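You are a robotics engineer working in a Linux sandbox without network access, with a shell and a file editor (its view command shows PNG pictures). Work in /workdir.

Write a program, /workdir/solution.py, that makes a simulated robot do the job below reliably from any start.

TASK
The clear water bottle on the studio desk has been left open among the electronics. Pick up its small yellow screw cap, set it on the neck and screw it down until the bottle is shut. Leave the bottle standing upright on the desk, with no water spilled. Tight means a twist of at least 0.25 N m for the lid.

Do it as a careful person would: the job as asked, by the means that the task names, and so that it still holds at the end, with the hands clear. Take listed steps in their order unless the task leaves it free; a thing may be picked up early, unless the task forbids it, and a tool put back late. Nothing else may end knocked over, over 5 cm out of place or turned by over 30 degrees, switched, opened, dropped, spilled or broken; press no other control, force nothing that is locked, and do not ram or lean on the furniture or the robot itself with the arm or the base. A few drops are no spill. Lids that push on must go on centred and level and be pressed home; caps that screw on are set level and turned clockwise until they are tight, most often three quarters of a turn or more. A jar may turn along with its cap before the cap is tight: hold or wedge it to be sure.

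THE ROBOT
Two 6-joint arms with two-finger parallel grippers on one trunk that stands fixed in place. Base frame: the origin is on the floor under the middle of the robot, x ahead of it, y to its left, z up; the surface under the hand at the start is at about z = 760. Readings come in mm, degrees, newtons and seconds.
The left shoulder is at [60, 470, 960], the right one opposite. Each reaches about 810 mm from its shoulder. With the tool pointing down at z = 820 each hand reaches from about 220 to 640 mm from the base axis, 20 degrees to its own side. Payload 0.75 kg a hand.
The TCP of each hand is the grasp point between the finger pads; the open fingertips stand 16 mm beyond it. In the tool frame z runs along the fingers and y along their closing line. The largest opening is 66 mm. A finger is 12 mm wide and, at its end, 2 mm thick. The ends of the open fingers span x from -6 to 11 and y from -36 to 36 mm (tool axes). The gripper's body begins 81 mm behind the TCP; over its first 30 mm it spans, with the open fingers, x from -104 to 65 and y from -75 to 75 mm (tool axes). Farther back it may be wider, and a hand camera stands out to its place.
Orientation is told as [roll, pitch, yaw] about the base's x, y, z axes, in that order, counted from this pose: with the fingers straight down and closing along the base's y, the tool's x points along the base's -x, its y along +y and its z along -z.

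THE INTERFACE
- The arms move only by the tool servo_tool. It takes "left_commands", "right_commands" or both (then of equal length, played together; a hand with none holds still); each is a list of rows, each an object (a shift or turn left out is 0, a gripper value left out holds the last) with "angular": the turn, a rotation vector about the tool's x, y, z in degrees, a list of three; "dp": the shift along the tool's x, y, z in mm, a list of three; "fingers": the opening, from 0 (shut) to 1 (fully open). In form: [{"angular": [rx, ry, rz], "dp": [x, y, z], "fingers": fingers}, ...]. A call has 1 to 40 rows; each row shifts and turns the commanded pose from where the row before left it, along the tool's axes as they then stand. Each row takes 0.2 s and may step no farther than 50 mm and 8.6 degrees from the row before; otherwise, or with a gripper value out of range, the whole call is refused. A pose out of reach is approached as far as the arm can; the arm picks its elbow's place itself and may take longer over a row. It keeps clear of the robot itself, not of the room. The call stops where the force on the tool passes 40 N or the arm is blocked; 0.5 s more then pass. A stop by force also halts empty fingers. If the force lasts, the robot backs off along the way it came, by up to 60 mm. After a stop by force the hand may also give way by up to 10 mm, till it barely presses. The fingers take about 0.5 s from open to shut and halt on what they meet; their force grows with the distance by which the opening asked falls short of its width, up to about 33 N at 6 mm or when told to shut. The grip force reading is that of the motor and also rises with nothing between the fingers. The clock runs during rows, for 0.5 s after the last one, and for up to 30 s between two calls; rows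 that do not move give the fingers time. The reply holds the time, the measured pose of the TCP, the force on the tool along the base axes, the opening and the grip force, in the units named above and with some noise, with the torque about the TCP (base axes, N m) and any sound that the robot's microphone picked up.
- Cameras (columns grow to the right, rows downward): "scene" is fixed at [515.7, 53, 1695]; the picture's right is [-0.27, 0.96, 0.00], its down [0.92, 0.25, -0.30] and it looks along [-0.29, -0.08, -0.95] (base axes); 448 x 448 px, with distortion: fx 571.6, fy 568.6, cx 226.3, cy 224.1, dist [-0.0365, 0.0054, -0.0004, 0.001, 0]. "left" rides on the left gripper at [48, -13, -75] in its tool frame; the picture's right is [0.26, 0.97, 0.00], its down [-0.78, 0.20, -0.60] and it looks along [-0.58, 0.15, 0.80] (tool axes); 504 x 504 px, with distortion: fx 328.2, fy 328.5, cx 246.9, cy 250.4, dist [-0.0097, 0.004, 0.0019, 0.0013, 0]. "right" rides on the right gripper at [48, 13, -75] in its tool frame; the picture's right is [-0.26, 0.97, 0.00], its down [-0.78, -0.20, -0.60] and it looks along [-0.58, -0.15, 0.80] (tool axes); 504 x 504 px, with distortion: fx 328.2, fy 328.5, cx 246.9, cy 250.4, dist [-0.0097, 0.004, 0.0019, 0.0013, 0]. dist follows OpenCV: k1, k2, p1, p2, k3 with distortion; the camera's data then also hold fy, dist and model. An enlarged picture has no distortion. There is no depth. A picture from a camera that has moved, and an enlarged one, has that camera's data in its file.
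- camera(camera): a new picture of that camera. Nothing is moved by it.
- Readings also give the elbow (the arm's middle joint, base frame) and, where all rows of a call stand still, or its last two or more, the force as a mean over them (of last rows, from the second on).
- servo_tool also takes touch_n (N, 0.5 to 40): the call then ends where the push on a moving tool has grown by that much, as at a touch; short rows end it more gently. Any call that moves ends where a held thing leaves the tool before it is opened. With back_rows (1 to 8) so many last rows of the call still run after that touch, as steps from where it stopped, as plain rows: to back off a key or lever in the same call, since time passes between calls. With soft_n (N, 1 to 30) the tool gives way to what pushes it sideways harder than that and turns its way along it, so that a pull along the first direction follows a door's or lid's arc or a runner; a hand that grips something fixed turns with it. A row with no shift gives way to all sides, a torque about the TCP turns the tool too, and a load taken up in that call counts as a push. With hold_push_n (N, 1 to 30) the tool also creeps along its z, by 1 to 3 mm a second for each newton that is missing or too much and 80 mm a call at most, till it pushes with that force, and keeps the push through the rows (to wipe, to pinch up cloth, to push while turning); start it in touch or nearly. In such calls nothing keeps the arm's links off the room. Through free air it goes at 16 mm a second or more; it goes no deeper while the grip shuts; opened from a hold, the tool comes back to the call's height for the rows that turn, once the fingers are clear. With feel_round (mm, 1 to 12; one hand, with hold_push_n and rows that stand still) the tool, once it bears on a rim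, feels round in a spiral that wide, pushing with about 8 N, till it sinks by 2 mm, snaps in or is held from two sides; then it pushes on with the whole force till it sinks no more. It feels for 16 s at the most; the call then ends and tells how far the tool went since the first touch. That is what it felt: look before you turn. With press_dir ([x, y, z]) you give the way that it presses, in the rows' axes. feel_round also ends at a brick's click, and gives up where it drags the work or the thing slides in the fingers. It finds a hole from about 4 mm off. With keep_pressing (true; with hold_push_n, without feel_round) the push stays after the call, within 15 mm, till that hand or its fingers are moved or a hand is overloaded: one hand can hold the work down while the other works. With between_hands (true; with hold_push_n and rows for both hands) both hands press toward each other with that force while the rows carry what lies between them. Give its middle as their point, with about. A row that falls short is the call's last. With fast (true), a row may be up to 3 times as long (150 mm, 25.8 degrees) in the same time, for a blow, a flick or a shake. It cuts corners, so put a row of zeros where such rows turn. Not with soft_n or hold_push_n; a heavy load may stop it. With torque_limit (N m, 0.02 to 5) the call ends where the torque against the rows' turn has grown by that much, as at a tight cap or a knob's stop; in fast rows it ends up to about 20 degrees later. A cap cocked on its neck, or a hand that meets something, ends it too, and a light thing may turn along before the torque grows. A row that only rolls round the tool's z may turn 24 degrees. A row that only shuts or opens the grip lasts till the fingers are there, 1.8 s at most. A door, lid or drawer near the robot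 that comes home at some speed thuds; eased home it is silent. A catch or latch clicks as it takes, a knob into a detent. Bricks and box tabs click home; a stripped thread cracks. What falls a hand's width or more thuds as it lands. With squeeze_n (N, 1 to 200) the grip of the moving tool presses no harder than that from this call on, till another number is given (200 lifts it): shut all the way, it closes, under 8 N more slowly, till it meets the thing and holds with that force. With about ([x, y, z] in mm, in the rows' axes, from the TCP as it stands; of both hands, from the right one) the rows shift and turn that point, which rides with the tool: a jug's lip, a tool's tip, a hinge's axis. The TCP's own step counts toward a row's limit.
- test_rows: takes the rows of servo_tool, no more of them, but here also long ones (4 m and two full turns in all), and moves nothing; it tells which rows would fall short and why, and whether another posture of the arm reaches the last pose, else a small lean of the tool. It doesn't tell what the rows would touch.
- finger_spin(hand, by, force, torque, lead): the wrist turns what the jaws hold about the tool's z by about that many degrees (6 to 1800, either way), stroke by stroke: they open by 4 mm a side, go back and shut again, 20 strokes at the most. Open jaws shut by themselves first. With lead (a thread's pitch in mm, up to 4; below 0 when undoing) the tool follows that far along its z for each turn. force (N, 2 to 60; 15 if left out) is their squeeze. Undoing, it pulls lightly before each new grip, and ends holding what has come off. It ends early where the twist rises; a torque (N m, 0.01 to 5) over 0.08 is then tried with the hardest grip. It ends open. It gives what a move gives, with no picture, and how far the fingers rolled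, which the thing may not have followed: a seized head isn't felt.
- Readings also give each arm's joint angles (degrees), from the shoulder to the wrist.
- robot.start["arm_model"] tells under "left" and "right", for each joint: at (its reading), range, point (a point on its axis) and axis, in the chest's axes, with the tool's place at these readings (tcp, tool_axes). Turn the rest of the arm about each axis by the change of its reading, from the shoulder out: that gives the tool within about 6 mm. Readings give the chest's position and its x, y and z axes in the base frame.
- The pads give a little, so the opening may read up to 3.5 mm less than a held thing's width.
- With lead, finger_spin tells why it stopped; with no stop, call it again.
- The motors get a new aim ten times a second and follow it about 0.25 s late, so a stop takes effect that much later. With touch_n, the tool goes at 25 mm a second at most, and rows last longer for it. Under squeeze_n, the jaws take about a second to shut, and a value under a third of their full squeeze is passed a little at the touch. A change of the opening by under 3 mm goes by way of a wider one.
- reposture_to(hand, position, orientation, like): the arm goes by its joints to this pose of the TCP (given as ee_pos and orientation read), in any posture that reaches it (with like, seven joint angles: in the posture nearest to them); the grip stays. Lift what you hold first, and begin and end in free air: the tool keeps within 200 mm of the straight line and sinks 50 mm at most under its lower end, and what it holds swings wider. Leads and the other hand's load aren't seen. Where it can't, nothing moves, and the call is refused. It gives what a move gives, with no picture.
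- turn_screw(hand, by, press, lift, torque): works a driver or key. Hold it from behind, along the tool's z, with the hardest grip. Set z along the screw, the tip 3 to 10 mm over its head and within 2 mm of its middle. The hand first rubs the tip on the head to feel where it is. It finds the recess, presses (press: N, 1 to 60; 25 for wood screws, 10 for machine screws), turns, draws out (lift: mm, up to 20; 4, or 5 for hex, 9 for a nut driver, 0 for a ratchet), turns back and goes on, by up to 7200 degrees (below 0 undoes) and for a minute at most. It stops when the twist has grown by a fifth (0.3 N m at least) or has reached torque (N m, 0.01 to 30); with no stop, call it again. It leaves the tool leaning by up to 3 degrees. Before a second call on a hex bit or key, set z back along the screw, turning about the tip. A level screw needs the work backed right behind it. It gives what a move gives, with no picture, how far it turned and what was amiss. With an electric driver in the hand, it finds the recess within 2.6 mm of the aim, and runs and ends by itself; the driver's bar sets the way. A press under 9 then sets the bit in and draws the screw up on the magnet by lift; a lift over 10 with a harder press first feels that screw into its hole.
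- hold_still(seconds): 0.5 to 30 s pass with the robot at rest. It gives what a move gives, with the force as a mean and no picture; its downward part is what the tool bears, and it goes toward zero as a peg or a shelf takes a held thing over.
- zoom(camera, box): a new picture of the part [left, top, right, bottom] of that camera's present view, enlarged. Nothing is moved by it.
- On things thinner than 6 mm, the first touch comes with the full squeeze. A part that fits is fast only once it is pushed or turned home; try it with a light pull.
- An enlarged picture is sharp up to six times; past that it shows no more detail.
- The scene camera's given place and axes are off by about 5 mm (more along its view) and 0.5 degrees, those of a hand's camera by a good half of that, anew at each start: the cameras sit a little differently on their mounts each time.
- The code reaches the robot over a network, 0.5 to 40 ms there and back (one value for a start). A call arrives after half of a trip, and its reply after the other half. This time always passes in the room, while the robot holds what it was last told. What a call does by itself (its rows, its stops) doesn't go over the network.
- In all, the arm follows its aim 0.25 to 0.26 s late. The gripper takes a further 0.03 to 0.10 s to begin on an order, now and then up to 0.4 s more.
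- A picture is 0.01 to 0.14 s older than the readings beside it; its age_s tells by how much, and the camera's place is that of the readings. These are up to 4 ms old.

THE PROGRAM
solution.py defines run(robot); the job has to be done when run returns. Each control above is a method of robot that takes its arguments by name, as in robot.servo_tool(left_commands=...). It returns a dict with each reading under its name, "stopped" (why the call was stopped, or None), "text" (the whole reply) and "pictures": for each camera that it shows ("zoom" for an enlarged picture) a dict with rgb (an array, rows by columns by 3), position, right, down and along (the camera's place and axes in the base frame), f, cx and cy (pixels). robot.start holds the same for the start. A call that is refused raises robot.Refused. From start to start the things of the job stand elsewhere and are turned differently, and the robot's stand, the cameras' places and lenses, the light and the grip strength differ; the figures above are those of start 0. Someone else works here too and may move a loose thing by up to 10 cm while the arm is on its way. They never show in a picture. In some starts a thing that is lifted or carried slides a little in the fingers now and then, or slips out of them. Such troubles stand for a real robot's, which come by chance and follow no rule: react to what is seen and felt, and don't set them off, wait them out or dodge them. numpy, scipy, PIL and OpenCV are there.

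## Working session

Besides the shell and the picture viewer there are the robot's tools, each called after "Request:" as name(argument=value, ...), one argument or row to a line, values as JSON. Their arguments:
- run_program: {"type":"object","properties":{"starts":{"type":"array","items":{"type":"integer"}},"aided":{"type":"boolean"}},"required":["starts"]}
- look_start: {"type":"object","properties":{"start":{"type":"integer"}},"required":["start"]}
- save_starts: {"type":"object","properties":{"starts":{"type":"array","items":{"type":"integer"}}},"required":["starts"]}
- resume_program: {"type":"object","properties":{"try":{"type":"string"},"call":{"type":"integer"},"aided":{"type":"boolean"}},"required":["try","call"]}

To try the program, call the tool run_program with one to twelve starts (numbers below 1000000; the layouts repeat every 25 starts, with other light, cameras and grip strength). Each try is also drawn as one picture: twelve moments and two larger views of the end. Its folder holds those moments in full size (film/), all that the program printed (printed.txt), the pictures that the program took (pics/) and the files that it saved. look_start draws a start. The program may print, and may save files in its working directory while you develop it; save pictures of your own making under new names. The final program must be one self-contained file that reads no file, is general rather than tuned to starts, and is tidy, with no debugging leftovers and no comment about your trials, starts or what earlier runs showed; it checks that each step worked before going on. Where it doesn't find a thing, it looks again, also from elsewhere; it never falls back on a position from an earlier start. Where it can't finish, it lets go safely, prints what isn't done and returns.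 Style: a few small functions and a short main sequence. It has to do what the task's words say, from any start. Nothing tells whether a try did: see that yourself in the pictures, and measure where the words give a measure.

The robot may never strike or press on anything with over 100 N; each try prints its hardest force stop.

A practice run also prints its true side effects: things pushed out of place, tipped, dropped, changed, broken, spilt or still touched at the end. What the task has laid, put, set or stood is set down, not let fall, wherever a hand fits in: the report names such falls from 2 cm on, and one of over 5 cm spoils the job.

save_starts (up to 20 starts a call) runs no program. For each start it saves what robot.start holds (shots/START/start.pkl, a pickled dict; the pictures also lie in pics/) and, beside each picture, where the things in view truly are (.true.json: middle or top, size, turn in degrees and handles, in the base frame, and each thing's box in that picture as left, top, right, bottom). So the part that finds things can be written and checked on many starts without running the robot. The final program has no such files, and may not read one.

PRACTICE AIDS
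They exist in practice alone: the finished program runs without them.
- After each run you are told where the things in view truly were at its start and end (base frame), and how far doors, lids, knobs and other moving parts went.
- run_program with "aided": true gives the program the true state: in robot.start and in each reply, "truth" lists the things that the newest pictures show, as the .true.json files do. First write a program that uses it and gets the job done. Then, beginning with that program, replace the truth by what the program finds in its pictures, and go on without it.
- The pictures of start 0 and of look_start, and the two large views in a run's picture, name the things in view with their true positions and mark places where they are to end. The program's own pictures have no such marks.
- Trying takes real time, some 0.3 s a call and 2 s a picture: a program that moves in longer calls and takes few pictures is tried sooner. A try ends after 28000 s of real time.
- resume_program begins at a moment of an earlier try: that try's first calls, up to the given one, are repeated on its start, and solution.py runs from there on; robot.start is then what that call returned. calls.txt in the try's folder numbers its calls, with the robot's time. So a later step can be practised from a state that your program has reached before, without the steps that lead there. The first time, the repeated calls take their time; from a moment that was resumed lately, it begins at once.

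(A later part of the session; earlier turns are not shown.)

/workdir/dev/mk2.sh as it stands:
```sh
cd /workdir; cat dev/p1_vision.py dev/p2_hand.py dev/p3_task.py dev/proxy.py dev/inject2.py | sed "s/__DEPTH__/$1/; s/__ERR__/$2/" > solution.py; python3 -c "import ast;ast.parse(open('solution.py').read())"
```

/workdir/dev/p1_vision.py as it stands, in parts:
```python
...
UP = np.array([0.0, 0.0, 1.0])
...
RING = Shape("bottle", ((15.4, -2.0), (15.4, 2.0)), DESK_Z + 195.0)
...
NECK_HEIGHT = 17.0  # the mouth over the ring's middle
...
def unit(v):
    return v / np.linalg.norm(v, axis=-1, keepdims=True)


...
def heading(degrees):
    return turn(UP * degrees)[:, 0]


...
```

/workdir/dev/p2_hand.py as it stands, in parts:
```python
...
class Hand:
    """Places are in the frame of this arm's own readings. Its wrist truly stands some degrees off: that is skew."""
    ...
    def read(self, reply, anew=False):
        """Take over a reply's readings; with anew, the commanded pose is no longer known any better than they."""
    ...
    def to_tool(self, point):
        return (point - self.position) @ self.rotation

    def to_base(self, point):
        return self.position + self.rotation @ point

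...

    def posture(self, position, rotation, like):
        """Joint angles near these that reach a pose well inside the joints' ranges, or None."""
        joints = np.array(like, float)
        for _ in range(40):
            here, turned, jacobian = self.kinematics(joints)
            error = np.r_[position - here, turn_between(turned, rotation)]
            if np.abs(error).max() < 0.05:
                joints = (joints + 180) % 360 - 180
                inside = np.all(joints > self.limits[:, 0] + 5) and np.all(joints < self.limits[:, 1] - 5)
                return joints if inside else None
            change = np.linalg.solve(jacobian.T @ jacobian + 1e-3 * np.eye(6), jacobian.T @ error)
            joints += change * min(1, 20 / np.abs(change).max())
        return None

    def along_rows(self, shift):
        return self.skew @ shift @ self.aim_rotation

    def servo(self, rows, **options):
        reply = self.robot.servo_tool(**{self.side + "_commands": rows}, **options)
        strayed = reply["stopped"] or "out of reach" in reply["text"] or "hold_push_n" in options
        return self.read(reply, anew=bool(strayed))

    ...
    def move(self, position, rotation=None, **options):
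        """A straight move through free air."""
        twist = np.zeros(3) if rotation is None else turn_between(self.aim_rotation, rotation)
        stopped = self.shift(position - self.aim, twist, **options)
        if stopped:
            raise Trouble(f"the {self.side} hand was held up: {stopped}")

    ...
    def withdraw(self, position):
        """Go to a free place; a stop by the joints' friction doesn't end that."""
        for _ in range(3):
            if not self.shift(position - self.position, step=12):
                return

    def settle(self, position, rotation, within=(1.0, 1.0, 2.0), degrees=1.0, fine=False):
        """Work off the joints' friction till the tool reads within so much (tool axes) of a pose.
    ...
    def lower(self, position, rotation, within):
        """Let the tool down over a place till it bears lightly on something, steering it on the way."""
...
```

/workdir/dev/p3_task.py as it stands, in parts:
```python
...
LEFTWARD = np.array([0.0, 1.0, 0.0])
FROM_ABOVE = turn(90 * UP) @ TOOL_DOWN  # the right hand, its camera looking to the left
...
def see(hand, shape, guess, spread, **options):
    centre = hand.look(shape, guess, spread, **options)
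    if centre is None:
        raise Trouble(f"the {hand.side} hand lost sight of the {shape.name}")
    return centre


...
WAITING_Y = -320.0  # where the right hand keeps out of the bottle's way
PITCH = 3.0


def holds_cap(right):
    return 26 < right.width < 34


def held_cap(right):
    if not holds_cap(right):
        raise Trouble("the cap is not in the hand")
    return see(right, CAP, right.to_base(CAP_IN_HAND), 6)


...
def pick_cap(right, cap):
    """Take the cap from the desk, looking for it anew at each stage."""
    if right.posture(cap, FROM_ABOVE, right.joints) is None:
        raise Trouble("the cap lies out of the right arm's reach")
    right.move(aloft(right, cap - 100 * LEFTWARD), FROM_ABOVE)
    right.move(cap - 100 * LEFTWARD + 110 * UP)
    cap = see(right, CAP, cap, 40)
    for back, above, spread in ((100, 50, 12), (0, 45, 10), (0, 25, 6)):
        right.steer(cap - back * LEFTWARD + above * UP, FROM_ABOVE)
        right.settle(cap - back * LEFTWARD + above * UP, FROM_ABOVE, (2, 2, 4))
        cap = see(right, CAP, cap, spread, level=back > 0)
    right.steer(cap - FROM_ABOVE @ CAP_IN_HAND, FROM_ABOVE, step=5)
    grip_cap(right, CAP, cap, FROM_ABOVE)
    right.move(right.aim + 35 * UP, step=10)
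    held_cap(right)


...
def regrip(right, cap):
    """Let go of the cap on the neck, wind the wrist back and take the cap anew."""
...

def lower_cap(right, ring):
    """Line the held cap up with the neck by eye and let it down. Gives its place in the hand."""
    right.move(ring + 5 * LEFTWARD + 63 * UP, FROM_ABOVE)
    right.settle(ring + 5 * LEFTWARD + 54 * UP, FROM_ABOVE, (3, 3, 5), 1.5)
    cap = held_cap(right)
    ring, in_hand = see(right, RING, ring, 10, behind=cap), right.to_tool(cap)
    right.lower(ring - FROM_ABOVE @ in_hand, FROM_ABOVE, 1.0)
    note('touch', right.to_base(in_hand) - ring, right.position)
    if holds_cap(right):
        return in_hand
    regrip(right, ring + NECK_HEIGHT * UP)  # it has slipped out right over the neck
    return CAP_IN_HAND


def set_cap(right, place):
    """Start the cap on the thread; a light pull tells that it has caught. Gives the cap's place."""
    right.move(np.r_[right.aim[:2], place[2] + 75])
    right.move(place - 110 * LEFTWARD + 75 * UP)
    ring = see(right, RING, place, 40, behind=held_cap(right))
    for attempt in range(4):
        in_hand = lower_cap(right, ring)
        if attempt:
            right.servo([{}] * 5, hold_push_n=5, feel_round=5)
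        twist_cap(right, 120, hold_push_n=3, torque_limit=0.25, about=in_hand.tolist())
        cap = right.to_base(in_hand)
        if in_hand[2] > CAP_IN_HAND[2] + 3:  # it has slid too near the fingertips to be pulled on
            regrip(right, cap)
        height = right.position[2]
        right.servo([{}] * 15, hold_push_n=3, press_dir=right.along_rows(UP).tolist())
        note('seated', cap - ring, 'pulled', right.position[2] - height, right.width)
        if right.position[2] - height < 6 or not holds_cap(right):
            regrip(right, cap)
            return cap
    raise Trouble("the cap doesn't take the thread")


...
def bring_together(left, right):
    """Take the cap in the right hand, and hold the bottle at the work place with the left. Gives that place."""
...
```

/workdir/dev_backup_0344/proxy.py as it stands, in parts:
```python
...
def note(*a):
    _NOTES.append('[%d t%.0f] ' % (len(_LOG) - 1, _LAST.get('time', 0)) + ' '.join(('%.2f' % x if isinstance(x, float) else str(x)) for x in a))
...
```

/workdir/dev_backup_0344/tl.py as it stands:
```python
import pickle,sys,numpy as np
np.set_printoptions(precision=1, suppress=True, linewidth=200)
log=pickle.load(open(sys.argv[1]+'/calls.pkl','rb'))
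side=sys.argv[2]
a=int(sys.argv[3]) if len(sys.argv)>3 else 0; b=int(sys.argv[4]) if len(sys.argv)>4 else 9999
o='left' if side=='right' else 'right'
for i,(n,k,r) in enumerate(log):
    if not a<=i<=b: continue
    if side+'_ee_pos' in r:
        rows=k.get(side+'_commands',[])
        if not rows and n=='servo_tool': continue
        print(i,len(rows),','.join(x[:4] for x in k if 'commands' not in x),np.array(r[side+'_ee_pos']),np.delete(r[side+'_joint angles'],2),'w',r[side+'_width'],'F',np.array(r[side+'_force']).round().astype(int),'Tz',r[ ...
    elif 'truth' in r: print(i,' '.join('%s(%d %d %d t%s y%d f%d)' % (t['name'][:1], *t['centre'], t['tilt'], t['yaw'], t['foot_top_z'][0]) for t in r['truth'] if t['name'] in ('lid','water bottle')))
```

```bash
cd /workdir; cat > dev/reach2.py <<'EOF'
import pickle, numpy as np
exec(open('/workdir/dev/p1_vision.py').read() + open('/workdir/dev/p2_hand.py').read() + open('/workdir/dev/p3_task.py').read())
np.set_printoptions(precision=1, suppress=True, linewidth=200)
log = pickle.load(open('/workdir/runs/028_start110/calls.pkl', 'rb'))
class R: start = log[0][2]
h = Hand(R, 'right'); print(h.limits.T, h.shoulder)
h.read(log[21][2] if 'right_ee_pos' in log[21][2] else log[18][2]); print(h.joints)
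u = unit(np.array([490, -70.]) - h.shoulder[:2])
for z in (765, 777, 812):
    for d in range(560, 660, 5):
        p = np.r_[h.shoulder[:2] + u * d, z]
        q = h.posture(p, FROM_ABOVE, h.joints)
        if q is None: print(z, d, 'None', last); break
        last = q
print(np.linalg.norm(np.array([490, -70.]) - h.shoulder[:2]), np.linalg.norm(np.array([482, -58.6]) - h.shoulder[:2]))
EOF
python3 dev/reach2.py; python3 dev/tl.py runs/028_start110 right 76 92 | cut -c1-170; grep -c "out of reach" runs/028_start110/notes.txt
```

```text
[[-175. -104.    2. -175. -105. -175.]
 [ 175.   70.  178.  175.  126.  175.]] [  60. -470.  960.]
[ 16.7   5.8  85.6   0.7  88.3 -73.4]
765 590 None [ 42.9  63.4  41.4  -0.   75.3 -47.1]
777 595 None [ 42.9  64.2  37.3  -0.   78.5 -47.1]
812 600 None [ 42.9  64.2  30.6  -0.   85.2 -47.1]
587.2856546690035 589.3545365736994
76 w(402 113 866 t0 y163 f760) l(490 -70 766 t0 y-90 f760)
77 3  [ 487.1 -163.4  818.4] [ 35.5  42.7  71.4   0.5  64.6 -54.9] w 66.0 F [2 2 6] Tz 0.0 ow 65.9 
78 1  [ 485.5 -165.5  813.4] [ 35.5  42.8  72.2   0.3  63.9 -54.7] w 66.0 F [4 2 6] Tz 0.01 ow 65.9 
79 w(402 113 866 t0 y163 f760) l(490 -70 766 t0 y-90 f760)
80 4  [485.8 -70.1 805.2] [ 43.1  58.6  43.    0.2  77.5 -47. ] w 66.0 F [-19 -18   2] Tz 0.01 ow 65.9 
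81 1  [486.3 -65.4 807.5] [ 43.3  59.2  41.5   0.6  78.  -46.8] w 66.0 F [6 6 4] Tz 0.04 ow 65.9 
82 w(402 113 866 t0 y163 f760) l(490 -70 766 t0 y-90 f760)
83 1  [488.  -64.8 794.9] [ 43.2  60.1  42.1   0.7  76.  -47. ] w 66.0 F [3 3 4] Tz 0.0 ow 65.9 
84 1  [490.  -66.9 790.5] [ 42.9  60.4  42.3   0.7  75.5 -47.3] w 66.0 F [2 3 6] Tz 0.03 ow 65.9 
85 w(402 113 866 t0 y163 f760) l(490 -70 766 t0 y-90 f760)
86 3  [489.9 -67.9 777.9] [ 42.9  61.3  43.    0.7  73.9 -47.4] w 66.0 F [3 4 5] Tz 0.03 ow 65.9 
87 1  [489.6 -68.1 776.1] [ 42.9  61.3  43.3   0.7  73.6 -47.4] w 66.0 F [4 4 5] Tz 0.0 ow 65.9 
88 w(402 113 866 t0 y163 f760) l(490 -70 766 t0 y-90 f760)
89 3 sque [489.  -68.4 774.8] [ 42.9  61.5  43.1   0.8  73.8 -47.4] w 29.8 F [-20 -19   5] Tz -0.04 ow 65.9 
90 4  [483.2 -73.4 780.6] [ 42.9  61.5  42.    0.8  77.5 -47.4] w 29.8 F [ 7  7 -8] Tz 0.04 ow 65.9 
91 w(402 113 866 t0 y163 f760) l(484 -76 773 t4 y-90 f765)
92 9  [ 406.3 -314.   794.1] [ 23.4  23.6 112.8   2.2  44.1 -68.3] w 29.8 F [13  6 -6] Tz 0.05 ow 65.9 
0
```

```bash
cd /workdir; python3 - <<'EOF'
def sub(path, old, new):
    s = open(path).read()
    assert s.count(old) == 1, (path, old, s.count(old))
    open(path, "w").write(s.replace(old, new))
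sub("dev/p2_hand.py", '''    def posture(self, position, rotation, like):
        """Joint angles near these that reach a pose well inside the joints' ranges, or None."""''', '''    def posture(self, position, rotation, like, margin=5):
        """Joint angles near these that reach a pose, by a margin inside the joints' ranges, or None."""''')
sub("dev/p2_hand.py", "np.all(joints > self.limits[:, 0] + 5) and np.all(joints < self.limits[:, 1] - 5)", "np.all(joints > self.limits[:, 0] + margin) and np.all(joints < self.limits[:, 1] - margin)")
sub("dev/p3_task.py", "right.posture(cap, FROM_ABOVE, right.joints) is None", "right.posture(cap, FROM_ABOVE, right.joints, margin=-3) is None")
EOF
sed -i 's/q = h.posture(p, FROM_ABOVE, h.joints)/q = h.posture(p, FROM_ABOVE, h.joints, MARGIN)/; s/^for z in (765, 777, 812):/for z, MARGIN in ((765, 0), (765, -3), (777, 0), (812, 0)):/' dev/reach2.py; python3 dev/reach2.py
cat > dev/inject3.py <<'EOF'


# ---- rim search experiment (tests only) ----
import os as _os
_rng = np.random.default_rng(int.from_bytes(_os.urandom(4), 'little'))
_pick = pick_cap
def pick_cap(right, cap):
    global CAP_IN_HAND
    keep = CAP_IN_HAND
    CAP_IN_HAND = np.array([0, 0, __DEPTH__])
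    try: _pick(right, cap)
    finally: CAP_IN_HAND = keep
def _rel(left):
    left.robot.zoom(camera='left', box=[130, 0, 370, 240])
    t = _LAST['things']
    return np.array(t['lid']['centre']) - t['water bottle']['centre'] - [0, 0, 88], t['lid']['tilt'], t['water bottle']['tilt']
def _run(robot):
    left, right = Hand(robot, "left"), Hand(robot, "right")
    place = bring_together(left, right)
    right.move(np.r_[right.aim[:2], place[2] + 75])
    right.move(place - 110 * LEFTWARD + 75 * UP)
    ring0 = see(right, RING, place, 40, behind=held_cap(right))
    for k in range(8):
        right.move(ring0 + 5 * LEFTWARD + 63 * UP, FROM_ABOVE)
        right.settle(ring0 + 5 * LEFTWARD + 54 * UP, FROM_ABOVE, (3, 3, 5), 1.5)
        cap = held_cap(right)
        ring, in_hand = see(right, RING, ring0, 10, behind=cap), right.to_tool(cap)
        e = (k > 0) * _rng.uniform(1, 2.5) * heading(_rng.uniform(0, 360))
        right.lower(ring - FROM_ABOVE @ in_hand + e, FROM_ABOVE, 1.0)
        h = (right.to_base(in_hand) - ring)[2]; a = _rel(left); out = ''
        if a[0][2] > 20:
            t0 = _LAST['time']; width = (3, 5)[k % 2]
            r = right.servo([{}] * 5, hold_push_n=3, feel_round=width)
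            out = 'feel %d %.0fs h %.1f %s %s' % (width, _LAST['time'] - t0, (right.to_base(in_hand) - ring)[2], _rel(left), (r['stopped'] or '')[30:70])
        note('EXP', e, 'inhand %.1f h %.1f' % (in_hand[2], h), a, out)
        right.withdraw(right.position + 25 * UP)
EOF
cat > dev/mk3.sh <<'EOF'
cd /workdir; cat dev/p1_vision.py dev/p2_hand.py dev/p3_task.py dev/proxy.py dev/inject3.py | sed "s/__DEPTH__/$1/" > solution.py; python3 -c "import ast;ast.parse(open('solution.py').read())"
EOF
sh dev/mk3.sh 17.0
```

```text
[[-175. -104.    2. -175. -105. -175.]
 [ 175.   70.  178.  175.  126.  175.]] [  60. -470.  960.]
[ 16.7   5.8  85.6   0.7  88.3 -73.4]
765 600 None [ 42.9  67.6  32.9  -0.   79.5 -47.1]
765 605 None [ 42.9  70.4  27.1  -0.   82.5 -47.1]
777 605 None [ 42.9  69.4  27.   -0.   83.7 -47.1]
812 605 None [ 42.9  67.6  23.8  -0.   88.6 -47.1]
587.2856546690035 589.3545365736994
```

Request:
run_program(
  starts=[102,103,107,108,27],
  aided=true,
)

```text
start 102: the program ran to its end; ended at 234 s after 195 calls; force stops 0; side effects: water is still touched; water/cap is still touched; picture: runs/029_start102/film.png
truly, at the start (base frame, mm): water bottle middle [365.0, 62.0, 866.0], turned 1.0 degrees; lid middle [440.0, -120.0, 766.0], turned -90.0 degrees
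truly, at the end (base frame, mm): water bottle middle [408.0, -105.0, 867.0], turned 0.0 degrees; lid middle [415.0, -110.0, 987.0], turned -88.0 degrees; second control key middle [686.0, -97.0, 767.0], slid to -0.0 (shut 0.0, open 1.0); menu key middle [686.0, -72.0, 767.0], slid to -0.0 (shut 0.0, open 1.0); second alt key middle [686.0, -49.0, 767.0], slid to -0.0 (shut 0.0, open 1.0); second shift key middle [704.0, -85.0, 767.0], slid to -0.0 (shut 0.0, open 1.0); slash key middle [704.0, -51.0, 767.0], slid to -0.0 (shut 0.0, open 1.0); full-stop key middle [704.0, -33.0, 767.0], slid to -0.0 (shut 0.0, open 1.0); space bar middle [685.0, 26.0, 767.0], slid to -0.0 (shut 0.0, open 1.0); comma key middle [703.0, -14.0, 767.0], slid to -0.0 (shut 0.0, open 1.0); letter m key middle [703.0, 4.0, 767.0], slid to -0.0 (shut 0.0, open 1.0); apostrophe key middle [722.0, -60.0, 768.0], slid to -0.0 (shut 0.0, open 1.0); semicolon key middle [722.0, -41.0, 768.0], slid to -0.0 (shut 0.0, open 1.0); letter n key middle [703.0, 22.0, 767.0], slid to -0.0 (shut 0.0, open 1.0); letter l key middle [722.0, -23.0, 768.0], slid to -0.0 (shut 0.0, open 1.0); letter b key middle [703.0, 40.0, 767.0], slid to -0.0 (shut 0.0, open 1.0)
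truly, parts that move: keypad zero key slides from 0 (shut) to 1 (open) mm: -0 at the start, -0 to -0 on the way, -0 at the end; right arrow key slides from 0 (shut) to 1 (open) mm: -0 at the start, -0 to -0 on the way, -0 at the end; keypad full-stop key slides from 0 (shut) to 1 (open) mm: -0 at the start, -0 to -0 on the way, -0 at the end; down arrow key slides from 0 (shut) to 1 (open) mm: -0 at the start, -0 to -0 on the way, -0 at the end; keypad enter key slides from 0 (shut) to 1 (open) mm: -0 at the start, -0 to -0 on the way, -0 at the end; left arrow key slides from 0 (shut) to 1 (open) mm: -0 at the start, -0 to -0 on the way, -0 at the end; second control key slides from 0 (shut) to 1 (open) mm: -0 at the start, -0 to -0 on the way, -0 at the end; keypad one key slides from 0 (shut) to 1 (open) mm: -0 at the start, -0 to -0 on the way, -0 at the end

start 103: the program ran to its end; ended at 205 s after 197 calls; force stops 0; side effects: water is still touched; water/cap is still touched; picture: runs/029_start103/film.png
truly, at the start (base frame, mm): water bottle middle [438.0, 72.0, 866.0], turned -157.0 degrees; lid middle [490.0, -170.0, 766.0], turned -90.0 degrees
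truly, at the end (base frame, mm): water bottle middle [430.0, -136.0, 867.0], turned -158.0 degrees; lid middle [433.0, -136.0, 994.0], turned -90.0 degrees; second alt key middle [736.0, -99.0, 767.0], slid to -0.0 (shut 0.0, open 1.0); second shift key middle [754.0, -135.0, 767.0], slid to -0.0 (shut 0.0, open 1.0); space bar middle [735.0, -24.0, 767.0], slid to -0.0 (shut 0.0, open 1.0); full-stop key middle [754.0, -83.0, 767.0], slid to -0.0 (shut 0.0, open 1.0); comma key middle [753.0, -64.0, 767.0], slid to -0.0 (shut 0.0, open 1.0); letter m key middle [753.0, -46.0, 767.0], slid to -0.0 (shut 0.0, open 1.0); letter n key middle [753.0, -28.0, 767.0], slid to -0.0 (shut 0.0, open 1.0); semicolon key middle [772.0, -91.0, 768.0], slid to -0.0 (shut 0.0, open 1.0); letter b key middle [753.0, -10.0, 767.0], slid to -0.0 (shut 0.0, open 1.0); letter l key middle [772.0, -73.0, 768.0], slid to -0.0 (shut 0.0, open 1.0); letter k key middle [771.0, -55.0, 768.0], slid to -0.0 (shut 0.0, open 1.0); letter v key middle [752.0, 8.0, 767.0], slid to -0.0 (shut 0.0, open 1.0); letter j key middle [771.0, -37.0, 768.0], slid to -0.0 (shut 0.0, open 1.0); alt key middle [733.0, 51.0, 767.0], slid to -0.0 (shut 0.0, open 1.0)
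truly, parts that move: down arrow key slides from 0 (shut) to 1 (open) mm: -0 at the start, -0 to -0 on the way, -0 at the end; left arrow key slides from 0 (shut) to 1 (open) mm: -0 at the start, -0 to -0 on the way, -0 at the end; right arrow key slides from 0 (shut) to 1 (open) mm: -0 at the start, -0 to -0 on the way, -0 at the end; second control key slides from 0 (shut) to 1 (open) mm: -0 at the start, -0 to -0 on the way, -0 at the end; keypad zero key slides from 0 (shut) to 1 (open) mm: -0 at the start, -0 to -0 on the way, -0 at the end; menu key slides from 0 (shut) to 1 (open) mm: -0 at the start, -0 to -0 on the way, -0 at the end; second alt key slides from 0 (shut) to 1 (open) mm: -0 at the start, -0 to -0 on the way, -0 at the end; keypad full-stop key slides from 0 (shut) to 1 (open) mm: -0 at the start, -0 to -0 on the way, -0 at the end

start 107: the program ran to its end; ended at 224 s after 228 calls; force stops 0; side effects: water is still touched; water/cap is still touched; picture: runs/029_start107/film.png
truly, at the start (base frame, mm): water bottle middle [448.0, 29.0, 866.0], turned 30.0 degrees; lid middle [490.0, -170.0, 766.0], turned -90.0 degrees
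truly, at the end (base frame, mm): water bottle middle [439.0, -155.0, 867.0], turned 30.0 degrees; lid middle [445.0, -153.0, 995.0], turned -89.0 degrees; second control key middle [736.0, -147.0, 767.0], slid to -0.0 (shut 0.0, open 1.0); left arrow key middle [737.0, -174.0, 767.0], slid to -0.0 (shut 0.0, open 1.0); menu key middle [736.0, -122.0, 767.0], slid to -0.0 (shut 0.0, open 1.0); down arrow key middle [737.0, -192.0, 767.0], slid to -0.0 (shut 0.0, open 1.0); second alt key middle [736.0, -99.0, 767.0], slid to -0.0 (shut 0.0, open 1.0); right arrow key middle [737.0, -210.0, 767.0], slid to -0.0 (shut 0.0, open 1.0); keypad zero key middle [738.0, -242.0, 767.0], slid to -0.0 (shut 0.0, open 1.0); second shift key middle [754.0, -135.0, 767.0], slid to -0.0 (shut 0.0, open 1.0); slash key middle [754.0, -101.0, 767.0], slid to -0.0 (shut 0.0, open 1.0); keypad full-stop key middle [738.0, -269.0, 767.0], slid to -0.0 (shut 0.0, open 1.0); full-stop key middle [754.0, -83.0, 767.0], slid to -0.0 (shut 0.0, open 1.0); space bar middle [735.0, -24.0, 767.0], slid to -0.0 (shut 0.0, open 1.0); keypad one key middle [756.0, -233.0, 767.0], slid to -0.0 (shut 0.0, open 1.0); comma key middle [753.0, -64.0, 767.0], slid to -0.0 (shut 0.0, open 1.0)
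truly, parts that move: down arrow key slides from 0 (shut) to 1 (open) mm: -0 at the start, -0 to -0 on the way, -0 at the end; left arrow key slides from 0 (shut) to 1 (open) mm: -0 at the start, -0 to -0 on the way, -0 at the end; right arrow key slides from 0 (shut) to 1 (open) mm: -0 at the start, -0 to -0 on the way, -0 at the end; second control key slides from 0 (shut) to 1 (open) mm: -0 at the start, -0 to -0 on the way, -0 at the end; keypad zero key slides from 0 (shut) to 1 (open) mm: -0 at the start, -0 to -0 on the way, -0 at the end; menu key slides from 0 (shut) to 1 (open) mm: -0 at the start, -0 to -0 on the way, -0 at the end; main click button slides from 0 (shut) to 1 (open) mm: -0 at the start, -0 to -0 on the way, -0 at the end; keypad enter key slides from 0 (shut) to 1 (open) mm: -0 at the start, -0 to -0 on the way, -0 at the end

start 108: the program ran to its end; ended at 222 s after 224 calls; force stops 0; side effects: water is still touched; water/cap is still touched; picture: runs/029_start108/film.png
truly, at the start (base frame, mm): water bottle middle [367.0, 44.0, 866.0], turned -7.0 degrees; lid middle [440.0, -120.0, 766.0], turned -90.0 degrees
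truly, at the end (base frame, mm): water bottle middle [414.0, -110.0, 868.0], turned -5.0 degrees; lid middle [409.0, -114.0, 992.0], turned -88.0 degrees; second control key middle [686.0, -97.0, 767.0], slid to -0.0 (shut 0.0, open 1.0); menu key middle [686.0, -72.0, 767.0], slid to -0.0 (shut 0.0, open 1.0); second alt key middle [686.0, -49.0, 767.0], slid to -0.0 (shut 0.0, open 1.0); second shift key middle [704.0, -85.0, 767.0], slid to -0.0 (shut 0.0, open 1.0); slash key middle [704.0, -51.0, 767.0], slid to -0.0 (shut 0.0, open 1.0); full-stop key middle [704.0, -33.0, 767.0], slid to -0.0 (shut 0.0, open 1.0); space bar middle [685.0, 26.0, 767.0], slid to -0.0 (shut 0.0, open 1.0); comma key middle [703.0, -14.0, 767.0], slid to -0.0 (shut 0.0, open 1.0); enter key middle [722.0, -89.0, 768.0], slid to -0.0 (shut 0.0, open 1.0); letter m key middle [703.0, 4.0, 767.0], slid to -0.0 (shut 0.0, open 1.0); apostrophe key middle [722.0, -60.0, 768.0], slid to -0.0 (shut 0.0, open 1.0); semicolon key middle [722.0, -41.0, 768.0], slid to -0.0 (shut 0.0, open 1.0); letter n key middle [703.0, 22.0, 767.0], slid to -0.0 (shut 0.0, open 1.0); letter l key middle [722.0, -23.0, 768.0], slid to -0.0 (shut 0.0, open 1.0)
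truly, parts that move: keypad zero key slides from 0 (shut) to 1 (open) mm: -0 at the start, -0 to -0 on the way, -0 at the end; right arrow key slides from 0 (shut) to 1 (open) mm: -0 at the start, -0 to -0 on the way, -0 at the end; keypad full-stop key slides from 0 (shut) to 1 (open) mm: -0 at the start, -0 to -0 on the way, -0 at the end; down arrow key slides from 0 (shut) to 1 (open) mm: -0 at the start, -0 to -0 on the way, -0 at the end; keypad enter key slides from 0 (shut) to 1 (open) mm: -0 at the start, -0 to -0 on the way, -0 at the end; left arrow key slides from 0 (shut) to 1 (open) mm: -0 at the start, -0 to -0 on the way, -0 at the end; second control key slides from 0 (shut) to 1 (open) mm: -0 at the start, -0 to -0 on the way, -0 at the end; keypad one key slides from 0 (shut) to 1 (open) mm: -0 at the start, -0 to -0 on the way, -0 at the end

start 27: the program ran to its end; ended at 152 s after 132 calls; force stops 1, the hardest at 40 N; side effects: water is still touched; water/cap is still touched; picture: runs/029_start27/film.png
truly, at the start (base frame, mm): water bottle middle [365.0, 62.0, 866.0], turned 1.0 degrees; lid middle [440.0, -120.0, 766.0], turned -90.0 degrees
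truly, at the end (base frame, mm): water bottle middle [415.0, -103.0, 867.0], turned 1.0 degrees; lid middle [417.0, -102.0, 973.0], turned -88.0 degrees; second control key middle [686.0, -97.0, 767.0], slid to -0.0 (shut 0.0, open 1.0); menu key middle [686.0, -72.0, 767.0], slid to -0.0 (shut 0.0, open 1.0); left arrow key middle [687.0, -124.0, 767.0], slid to -0.0 (shut 0.0, open 1.0); down arrow key middle [687.0, -142.0, 767.0], slid to -0.0 (shut 0.0, open 1.0); second alt key middle [686.0, -49.0, 767.0], slid to -0.0 (shut 0.0, open 1.0); right arrow key middle [687.0, -160.0, 767.0], slid to -0.0 (shut 0.0, open 1.0); second shift key middle [704.0, -85.0, 767.0], slid to -0.0 (shut 0.0, open 1.0); slash key middle [704.0, -51.0, 767.0], slid to -0.0 (shut 0.0, open 1.0); up arrow key middle [705.0, -142.0, 767.0], slid to -0.0 (shut 0.0, open 1.0); full-stop key middle [704.0, -33.0, 767.0], slid to -0.0 (shut 0.0, open 1.0); space bar middle [685.0, 26.0, 767.0], slid to -0.0 (shut 0.0, open 1.0); comma key middle [703.0, -14.0, 767.0], slid to -0.0 (shut 0.0, open 1.0); letter m key middle [703.0, 4.0, 767.0], slid to -0.0 (shut 0.0, open 1.0); enter key middle [722.0, -89.0, 768.0], slid to -0.0 (shut 0.0, open 1.0)
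truly, parts that move: keypad zero key slides from 0 (shut) to 1 (open) mm: -0 at the start, -0 to -0 on the way, -0 at the end; right arrow key slides from 0 (shut) to 1 (open) mm: -0 at the start, -0 to -0 on the way, -0 at the end; keypad full-stop key slides from 0 (shut) to 1 (open) mm: -0 at the start, -0 to -0 on the way, -0 at the end; down arrow key slides from 0 (shut) to 1 (open) mm: -0 at the start, -0 to -0 on the way, -0 at the end; keypad enter key slides from 0 (shut) to 1 (open) mm: -0 at the start, -0 to -0 on the way, -0 at the end; left arrow key slides from 0 (shut) to 1 (open) mm: -0 at the start, -0 to -0 on the way, -0 at the end; second control key slides from 0 (shut) to 1 (open) mm: -0 at the start, -0 to -0 on the way, -0 at the end; keypad one key slides from 0 (shut) to 1 (open) mm: -0 at the start, -0 to -0 on the way, -0 at the end
<run_path>.Trouble: the right hand lost sight of the bottle
```

```bash
cd /workdir; cp dev/final_v1.py solution.py; for d in runs/029_start*; do echo == $d; grep "EXP\|Trouble\|Error" $d/notes.txt | sed 's/array//g; s/  */ /g' | cut -c1-200; done
```

```text
== runs/029_start102
[96 t89] EXP [-0. 0. 0.] inhand 17.0 h 23.7 (([ 3., 1., 24.]), 1, 0) feel 3 4s h 17.7 (([ 1., 0., 18.]), 1, 1) it sank and bears again, or is held fro
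[112 t119] EXP [0.4 1.9 0. ] inhand 17.1 h 22.8 (([ 4., 3., 24.]), 1, 0) feel 5 17s h 20.7 (([ 2., 4., 23.]), 8, 1) 
[128 t133] EXP [-2.3 -0.6 0. ] inhand 17.8 h 18.6 (([ 1., 1., 20.]), 7, 0) 
[139 t157] EXP [-0.5 0.9 0. ] inhand 17.6 h 21.2 (([ 2., 3., 23.]), 7, 1) feel 5 17s h 15.9 (([ 1., 1., 18.]), 1, 1) 
[153 t186] EXP [ 0.6 -1.7 0. ] inhand 16.4 h 23.2 (([ 4., -2., 25.]), 2, 1) feel 3 20s h 17.3 (([ 2., 0., 18.]), 1, 1) it sank and bears again, or is held fro
[168 t204] EXP [0.5 1.1 0. ] inhand 16.4 h 22.1 (([ 4., 0., 25.]), 2, 1) feel 5 6s h 16.0 (([ 2., 0., 18.]), 1, 1) it sank and bears again, or is held fro
[180 t220] EXP [-1.2 1.5 0. ] inhand 16.4 h 23.1 (([ 2., 1., 25.]), 2, 1) feel 3 8s h 17.4 (([ 3., 0., 20.]), 7, 2) it sank and bears again, or is held fro
[194 t232] EXP [-0.9 -2. 0. ] inhand 17.0 h 17.9 (([ 4., 1., 20.]), 7, 2) 
== runs/029_start103
[101 t91] EXP [ 0. -0. 0.] inhand 16.3 h 12.6 (([ 0., 0., 18.]), 0, 0) 
[112 t100] EXP [-0.5 -1.1 0. ] inhand 16.3 h 14.4 (([ 1., -1., 19.]), 1, 1) 
[124 t115] EXP [0.3 1.8 0. ] inhand 16.3 h 19.0 (([ 1., 1., 25.]), 1, 1) feel 3 8s h 12.6 (([-1., -2., 18.]), 1, 1) it sank and bears again, or is held fro
[139 t129] EXP [ 0.6 -2. 0. ] inhand 16.2 h 14.2 (([ 0., -2., 18.]), 1, 1) 
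[157 t161] EXP [-1.9 0.7 0. ] inhand 16.2 h 20.9 (([ 0., -3., 25.]), 2, 1) feel 3 18s h 20.9 (([ 0., -5., 25.]), 1, 2) 
[170 t176] EXP [ 1.6 -1.2 0. ] inhand 16.2 h 19.3 (([ 5., -1., 25.]), 1, 1) feel 5 7s h 12.5 (([ 1., -1., 18.]), 1, 1) it sank and bears again, or is held fro
[183 t188] EXP [-0.8 -1.5 0. ] inhand 16.2 h 13.1 (([ 2., -3., 19.]), 2, 2) 
[196 t204] EXP [1.4 0.4 0. ] inhand 16.3 h 20.0 (([ 5., -1., 26.]), 2, 2) feel 5 7s h 13.1 (([ 3., 0., 18.]), 1, 1) it sank and bears again, or is held fro
== runs/029_start107
[111 t102] EXP [ 0. -0. 0.] inhand 15.5 h 14.7 (([ 0., -1., 18.]), 0, 0) 
[129 t119] EXP [ 0.2 -1.7 0. ] inhand 15.6 h 15.1 (([ 1., 0., 18.]), 1, 1) 
[144 t132] EXP [-0.4 -1. 0. ] inhand 15.5 h 15.2 (([ 3., -5., 19.]), 3, 3) 
[158 t152] EXP [2.2 1.2 0. ] inhand 15.5 h 20.5 (([ 5., -2., 27.]), 2, 3) feel 5 9s h 12.2 (([ 3., -4., 19.]), 2, 3) it sank and bears again, or is held fro
[176 t169] EXP [-1.1 0.3 0. ] inhand 15.3 h 14.7 (([ 2., -2., 18.]), 1, 1) 
[192 t184] EXP [ 0.7 -1.8 0. ] inhand 15.4 h 15.0 (([ 3., -2., 19.]), 2, 2) 
[209 t201] EXP [-0.5 2. 0. ] inhand 15.4 h 13.9 (([ 2., -1., 18.]), 1, 1) 
[227 t222] EXP [2. 0.4 0. ] inhand 15.3 h 22.8 (([ 7., 0., 26.]), 1, 2) feel 5 8s h 14.9 (([ 4., 1., 19.]), 2, 2) it sank and bears again, or is held fro
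== runs/029_start108
[105 t96] EXP [ 0. -0. 0.] inhand 18.9 h 16.8 (([ 0., 0., 18.]), 0, 0) 
[123 t113] EXP [ 0.1 -2.4 0. ] inhand 18.8 h 16.1 (([ 0., -1., 18.]), 1, 0) 
[141 t130] EXP [1.7 1.1 0. ] inhand 18.6 h 14.9 (([ 3., -4., 19.]), 2, 2) 
[159 t147] EXP [1.8 0.5 0. ] inhand 18.4 h 15.9 (([ 4., -4., 19.]), 3, 3) 
[177 t164] EXP [-1.4 0.8 0. ] inhand 18.6 h 14.7 (([ 3., -4., 19.]), 3, 3) 
[191 t176] EXP [-0.2 -1.9 0. ] inhand 18.7 h 16.0 (([ 2., -6., 18.]), 3, 3) 
[206 t190] EXP [ 2. -1.1 0. ] inhand 18.7 h 15.0 (([ 3., -7., 18.]), 4, 4) 
[223 t221] EXP [-2.2 -0.9 0. ] inhand 18.8 h 22.3 (([ 2., -9., 24.]), 6, 5) feel 5 17s h 22.0 (([ 2., -9., 24.]), 5, 4) 
== runs/029_start27
[108 t115] EXP [0. 0. 0.] inhand 15.0 h 21.2 (([ 3., -1., 25.]), 1, 0) feel 3 17s h 21.7 (([ 1., -2., 25.]), 2, 0) 
[127 t148] EXP [-1.7 1.1 0. ] inhand 15.1 h 22.5 (([-1., 2., 24.]), 4, 0) feel 5 17s h 16.4 (([ 1., 1., 18.]), 1, 1) 
 raise Trouble(f"the {hand.side} hand lost sight of the {shape.name}")
<run_path>.Trouble: the right hand lost sight of the bottle
```

```bash
cd /workdir; python3 - <<'EOF'
def sub(path, old, new):
    s = open(path).read()
    assert s.count(old) == 1, (path, old, s.count(old))
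    open(path, "w").write(s.replace(old, new))
p2, p3 = "dev/p2_hand.py", "dev/p3_task.py"
sub(p2, '''    def posture(self, position, rotation, like, margin=5):
        """Joint angles near these that reach a pose, by a margin inside the joints' ranges, or None."""''', '''    def posture(self, position, rotation, like):
        """Joint angles near these that reach a pose well inside the joints' ranges, or None."""''')
sub(p2, "np.all(joints > self.limits[:, 0] + margin) and np.all(joints < self.limits[:, 1] - margin)", "np.all(joints > self.limits[:, 0] + 5) and np.all(joints < self.limits[:, 1] - 5)")
sub(p3, "right.posture(cap, FROM_ABOVE, right.joints, margin=-3) is None", "np.linalg.norm((cap - right.shoulder)[:2]) > DESK_REACH")
sub(p3, "PITCH = 3.0\n", "DESK_REACH = 620.0  # from its shoulder: no cap that seems farther can be taken from above\nPITCH = 3.0\n")
sub(p3, '''def lower_cap(right, ring):
    """Line the held cap up with the neck by eye and let it down. Gives its place in the hand."""''', '''def lower_cap(right, ring, again):
    """Line the held cap up with the neck by eye and let it down over it. Gives its place in the hand."""''')
sub(p3, '''    if holds_cap(right):
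        return in_hand
    regrip(right, ring + NECK_HEIGHT * UP)  # it has slipped out right over the neck
    return CAP_IN_HAND
''', '''    on_rim = (right.to_base(in_hand) - ring)[2] > NECK_HEIGHT + 2
    if holds_cap(right) and (on_rim or again):
        right.servo([{}] * 5, hold_push_n=3, feel_round=5)
        note('felt', right.to_base(in_hand) - ring, right.position)
    if holds_cap(right):
        return in_hand
    regrip(right, ring + NECK_HEIGHT * UP)  # it has slipped out right over the neck
    return CAP_IN_HAND
''')
sub(p3, '''        in_hand = lower_cap(right, ring)
        if attempt:
            right.servo([{}] * 5, hold_push_n=5, feel_round=5)
''', '''        in_hand = lower_cap(right, ring, again=attempt > 0)
''')
sub(p3, '''        if in_hand[2] > CAP_IN_HAND[2] + 3:  # it has slid too near the fingertips to be pulled on
            regrip(right, cap)
        height = right.position[2]
        right.servo([{}] * 15, hold_push_n=3, press_dir=right.along_rows(UP).tolist())
        note('seated', cap - ring, 'pulled', right.position[2] - height, right.width)
        if right.position[2] - height < 6 or not holds_cap(right):
''', '''        right.servo([{}] * 15, hold_push_n=3, press_dir=right.along_rows(UP).tolist())
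        note('seated', cap - ring, 'pulled', right.to_base(in_hand) - cap, right.width)
        if (right.to_base(in_hand) - cap)[2] < 6 or not holds_cap(right):
''')
EOF
sh dev/mk2.sh 20.5 "(1.0,2.5)"
```

```text
(no output)
```

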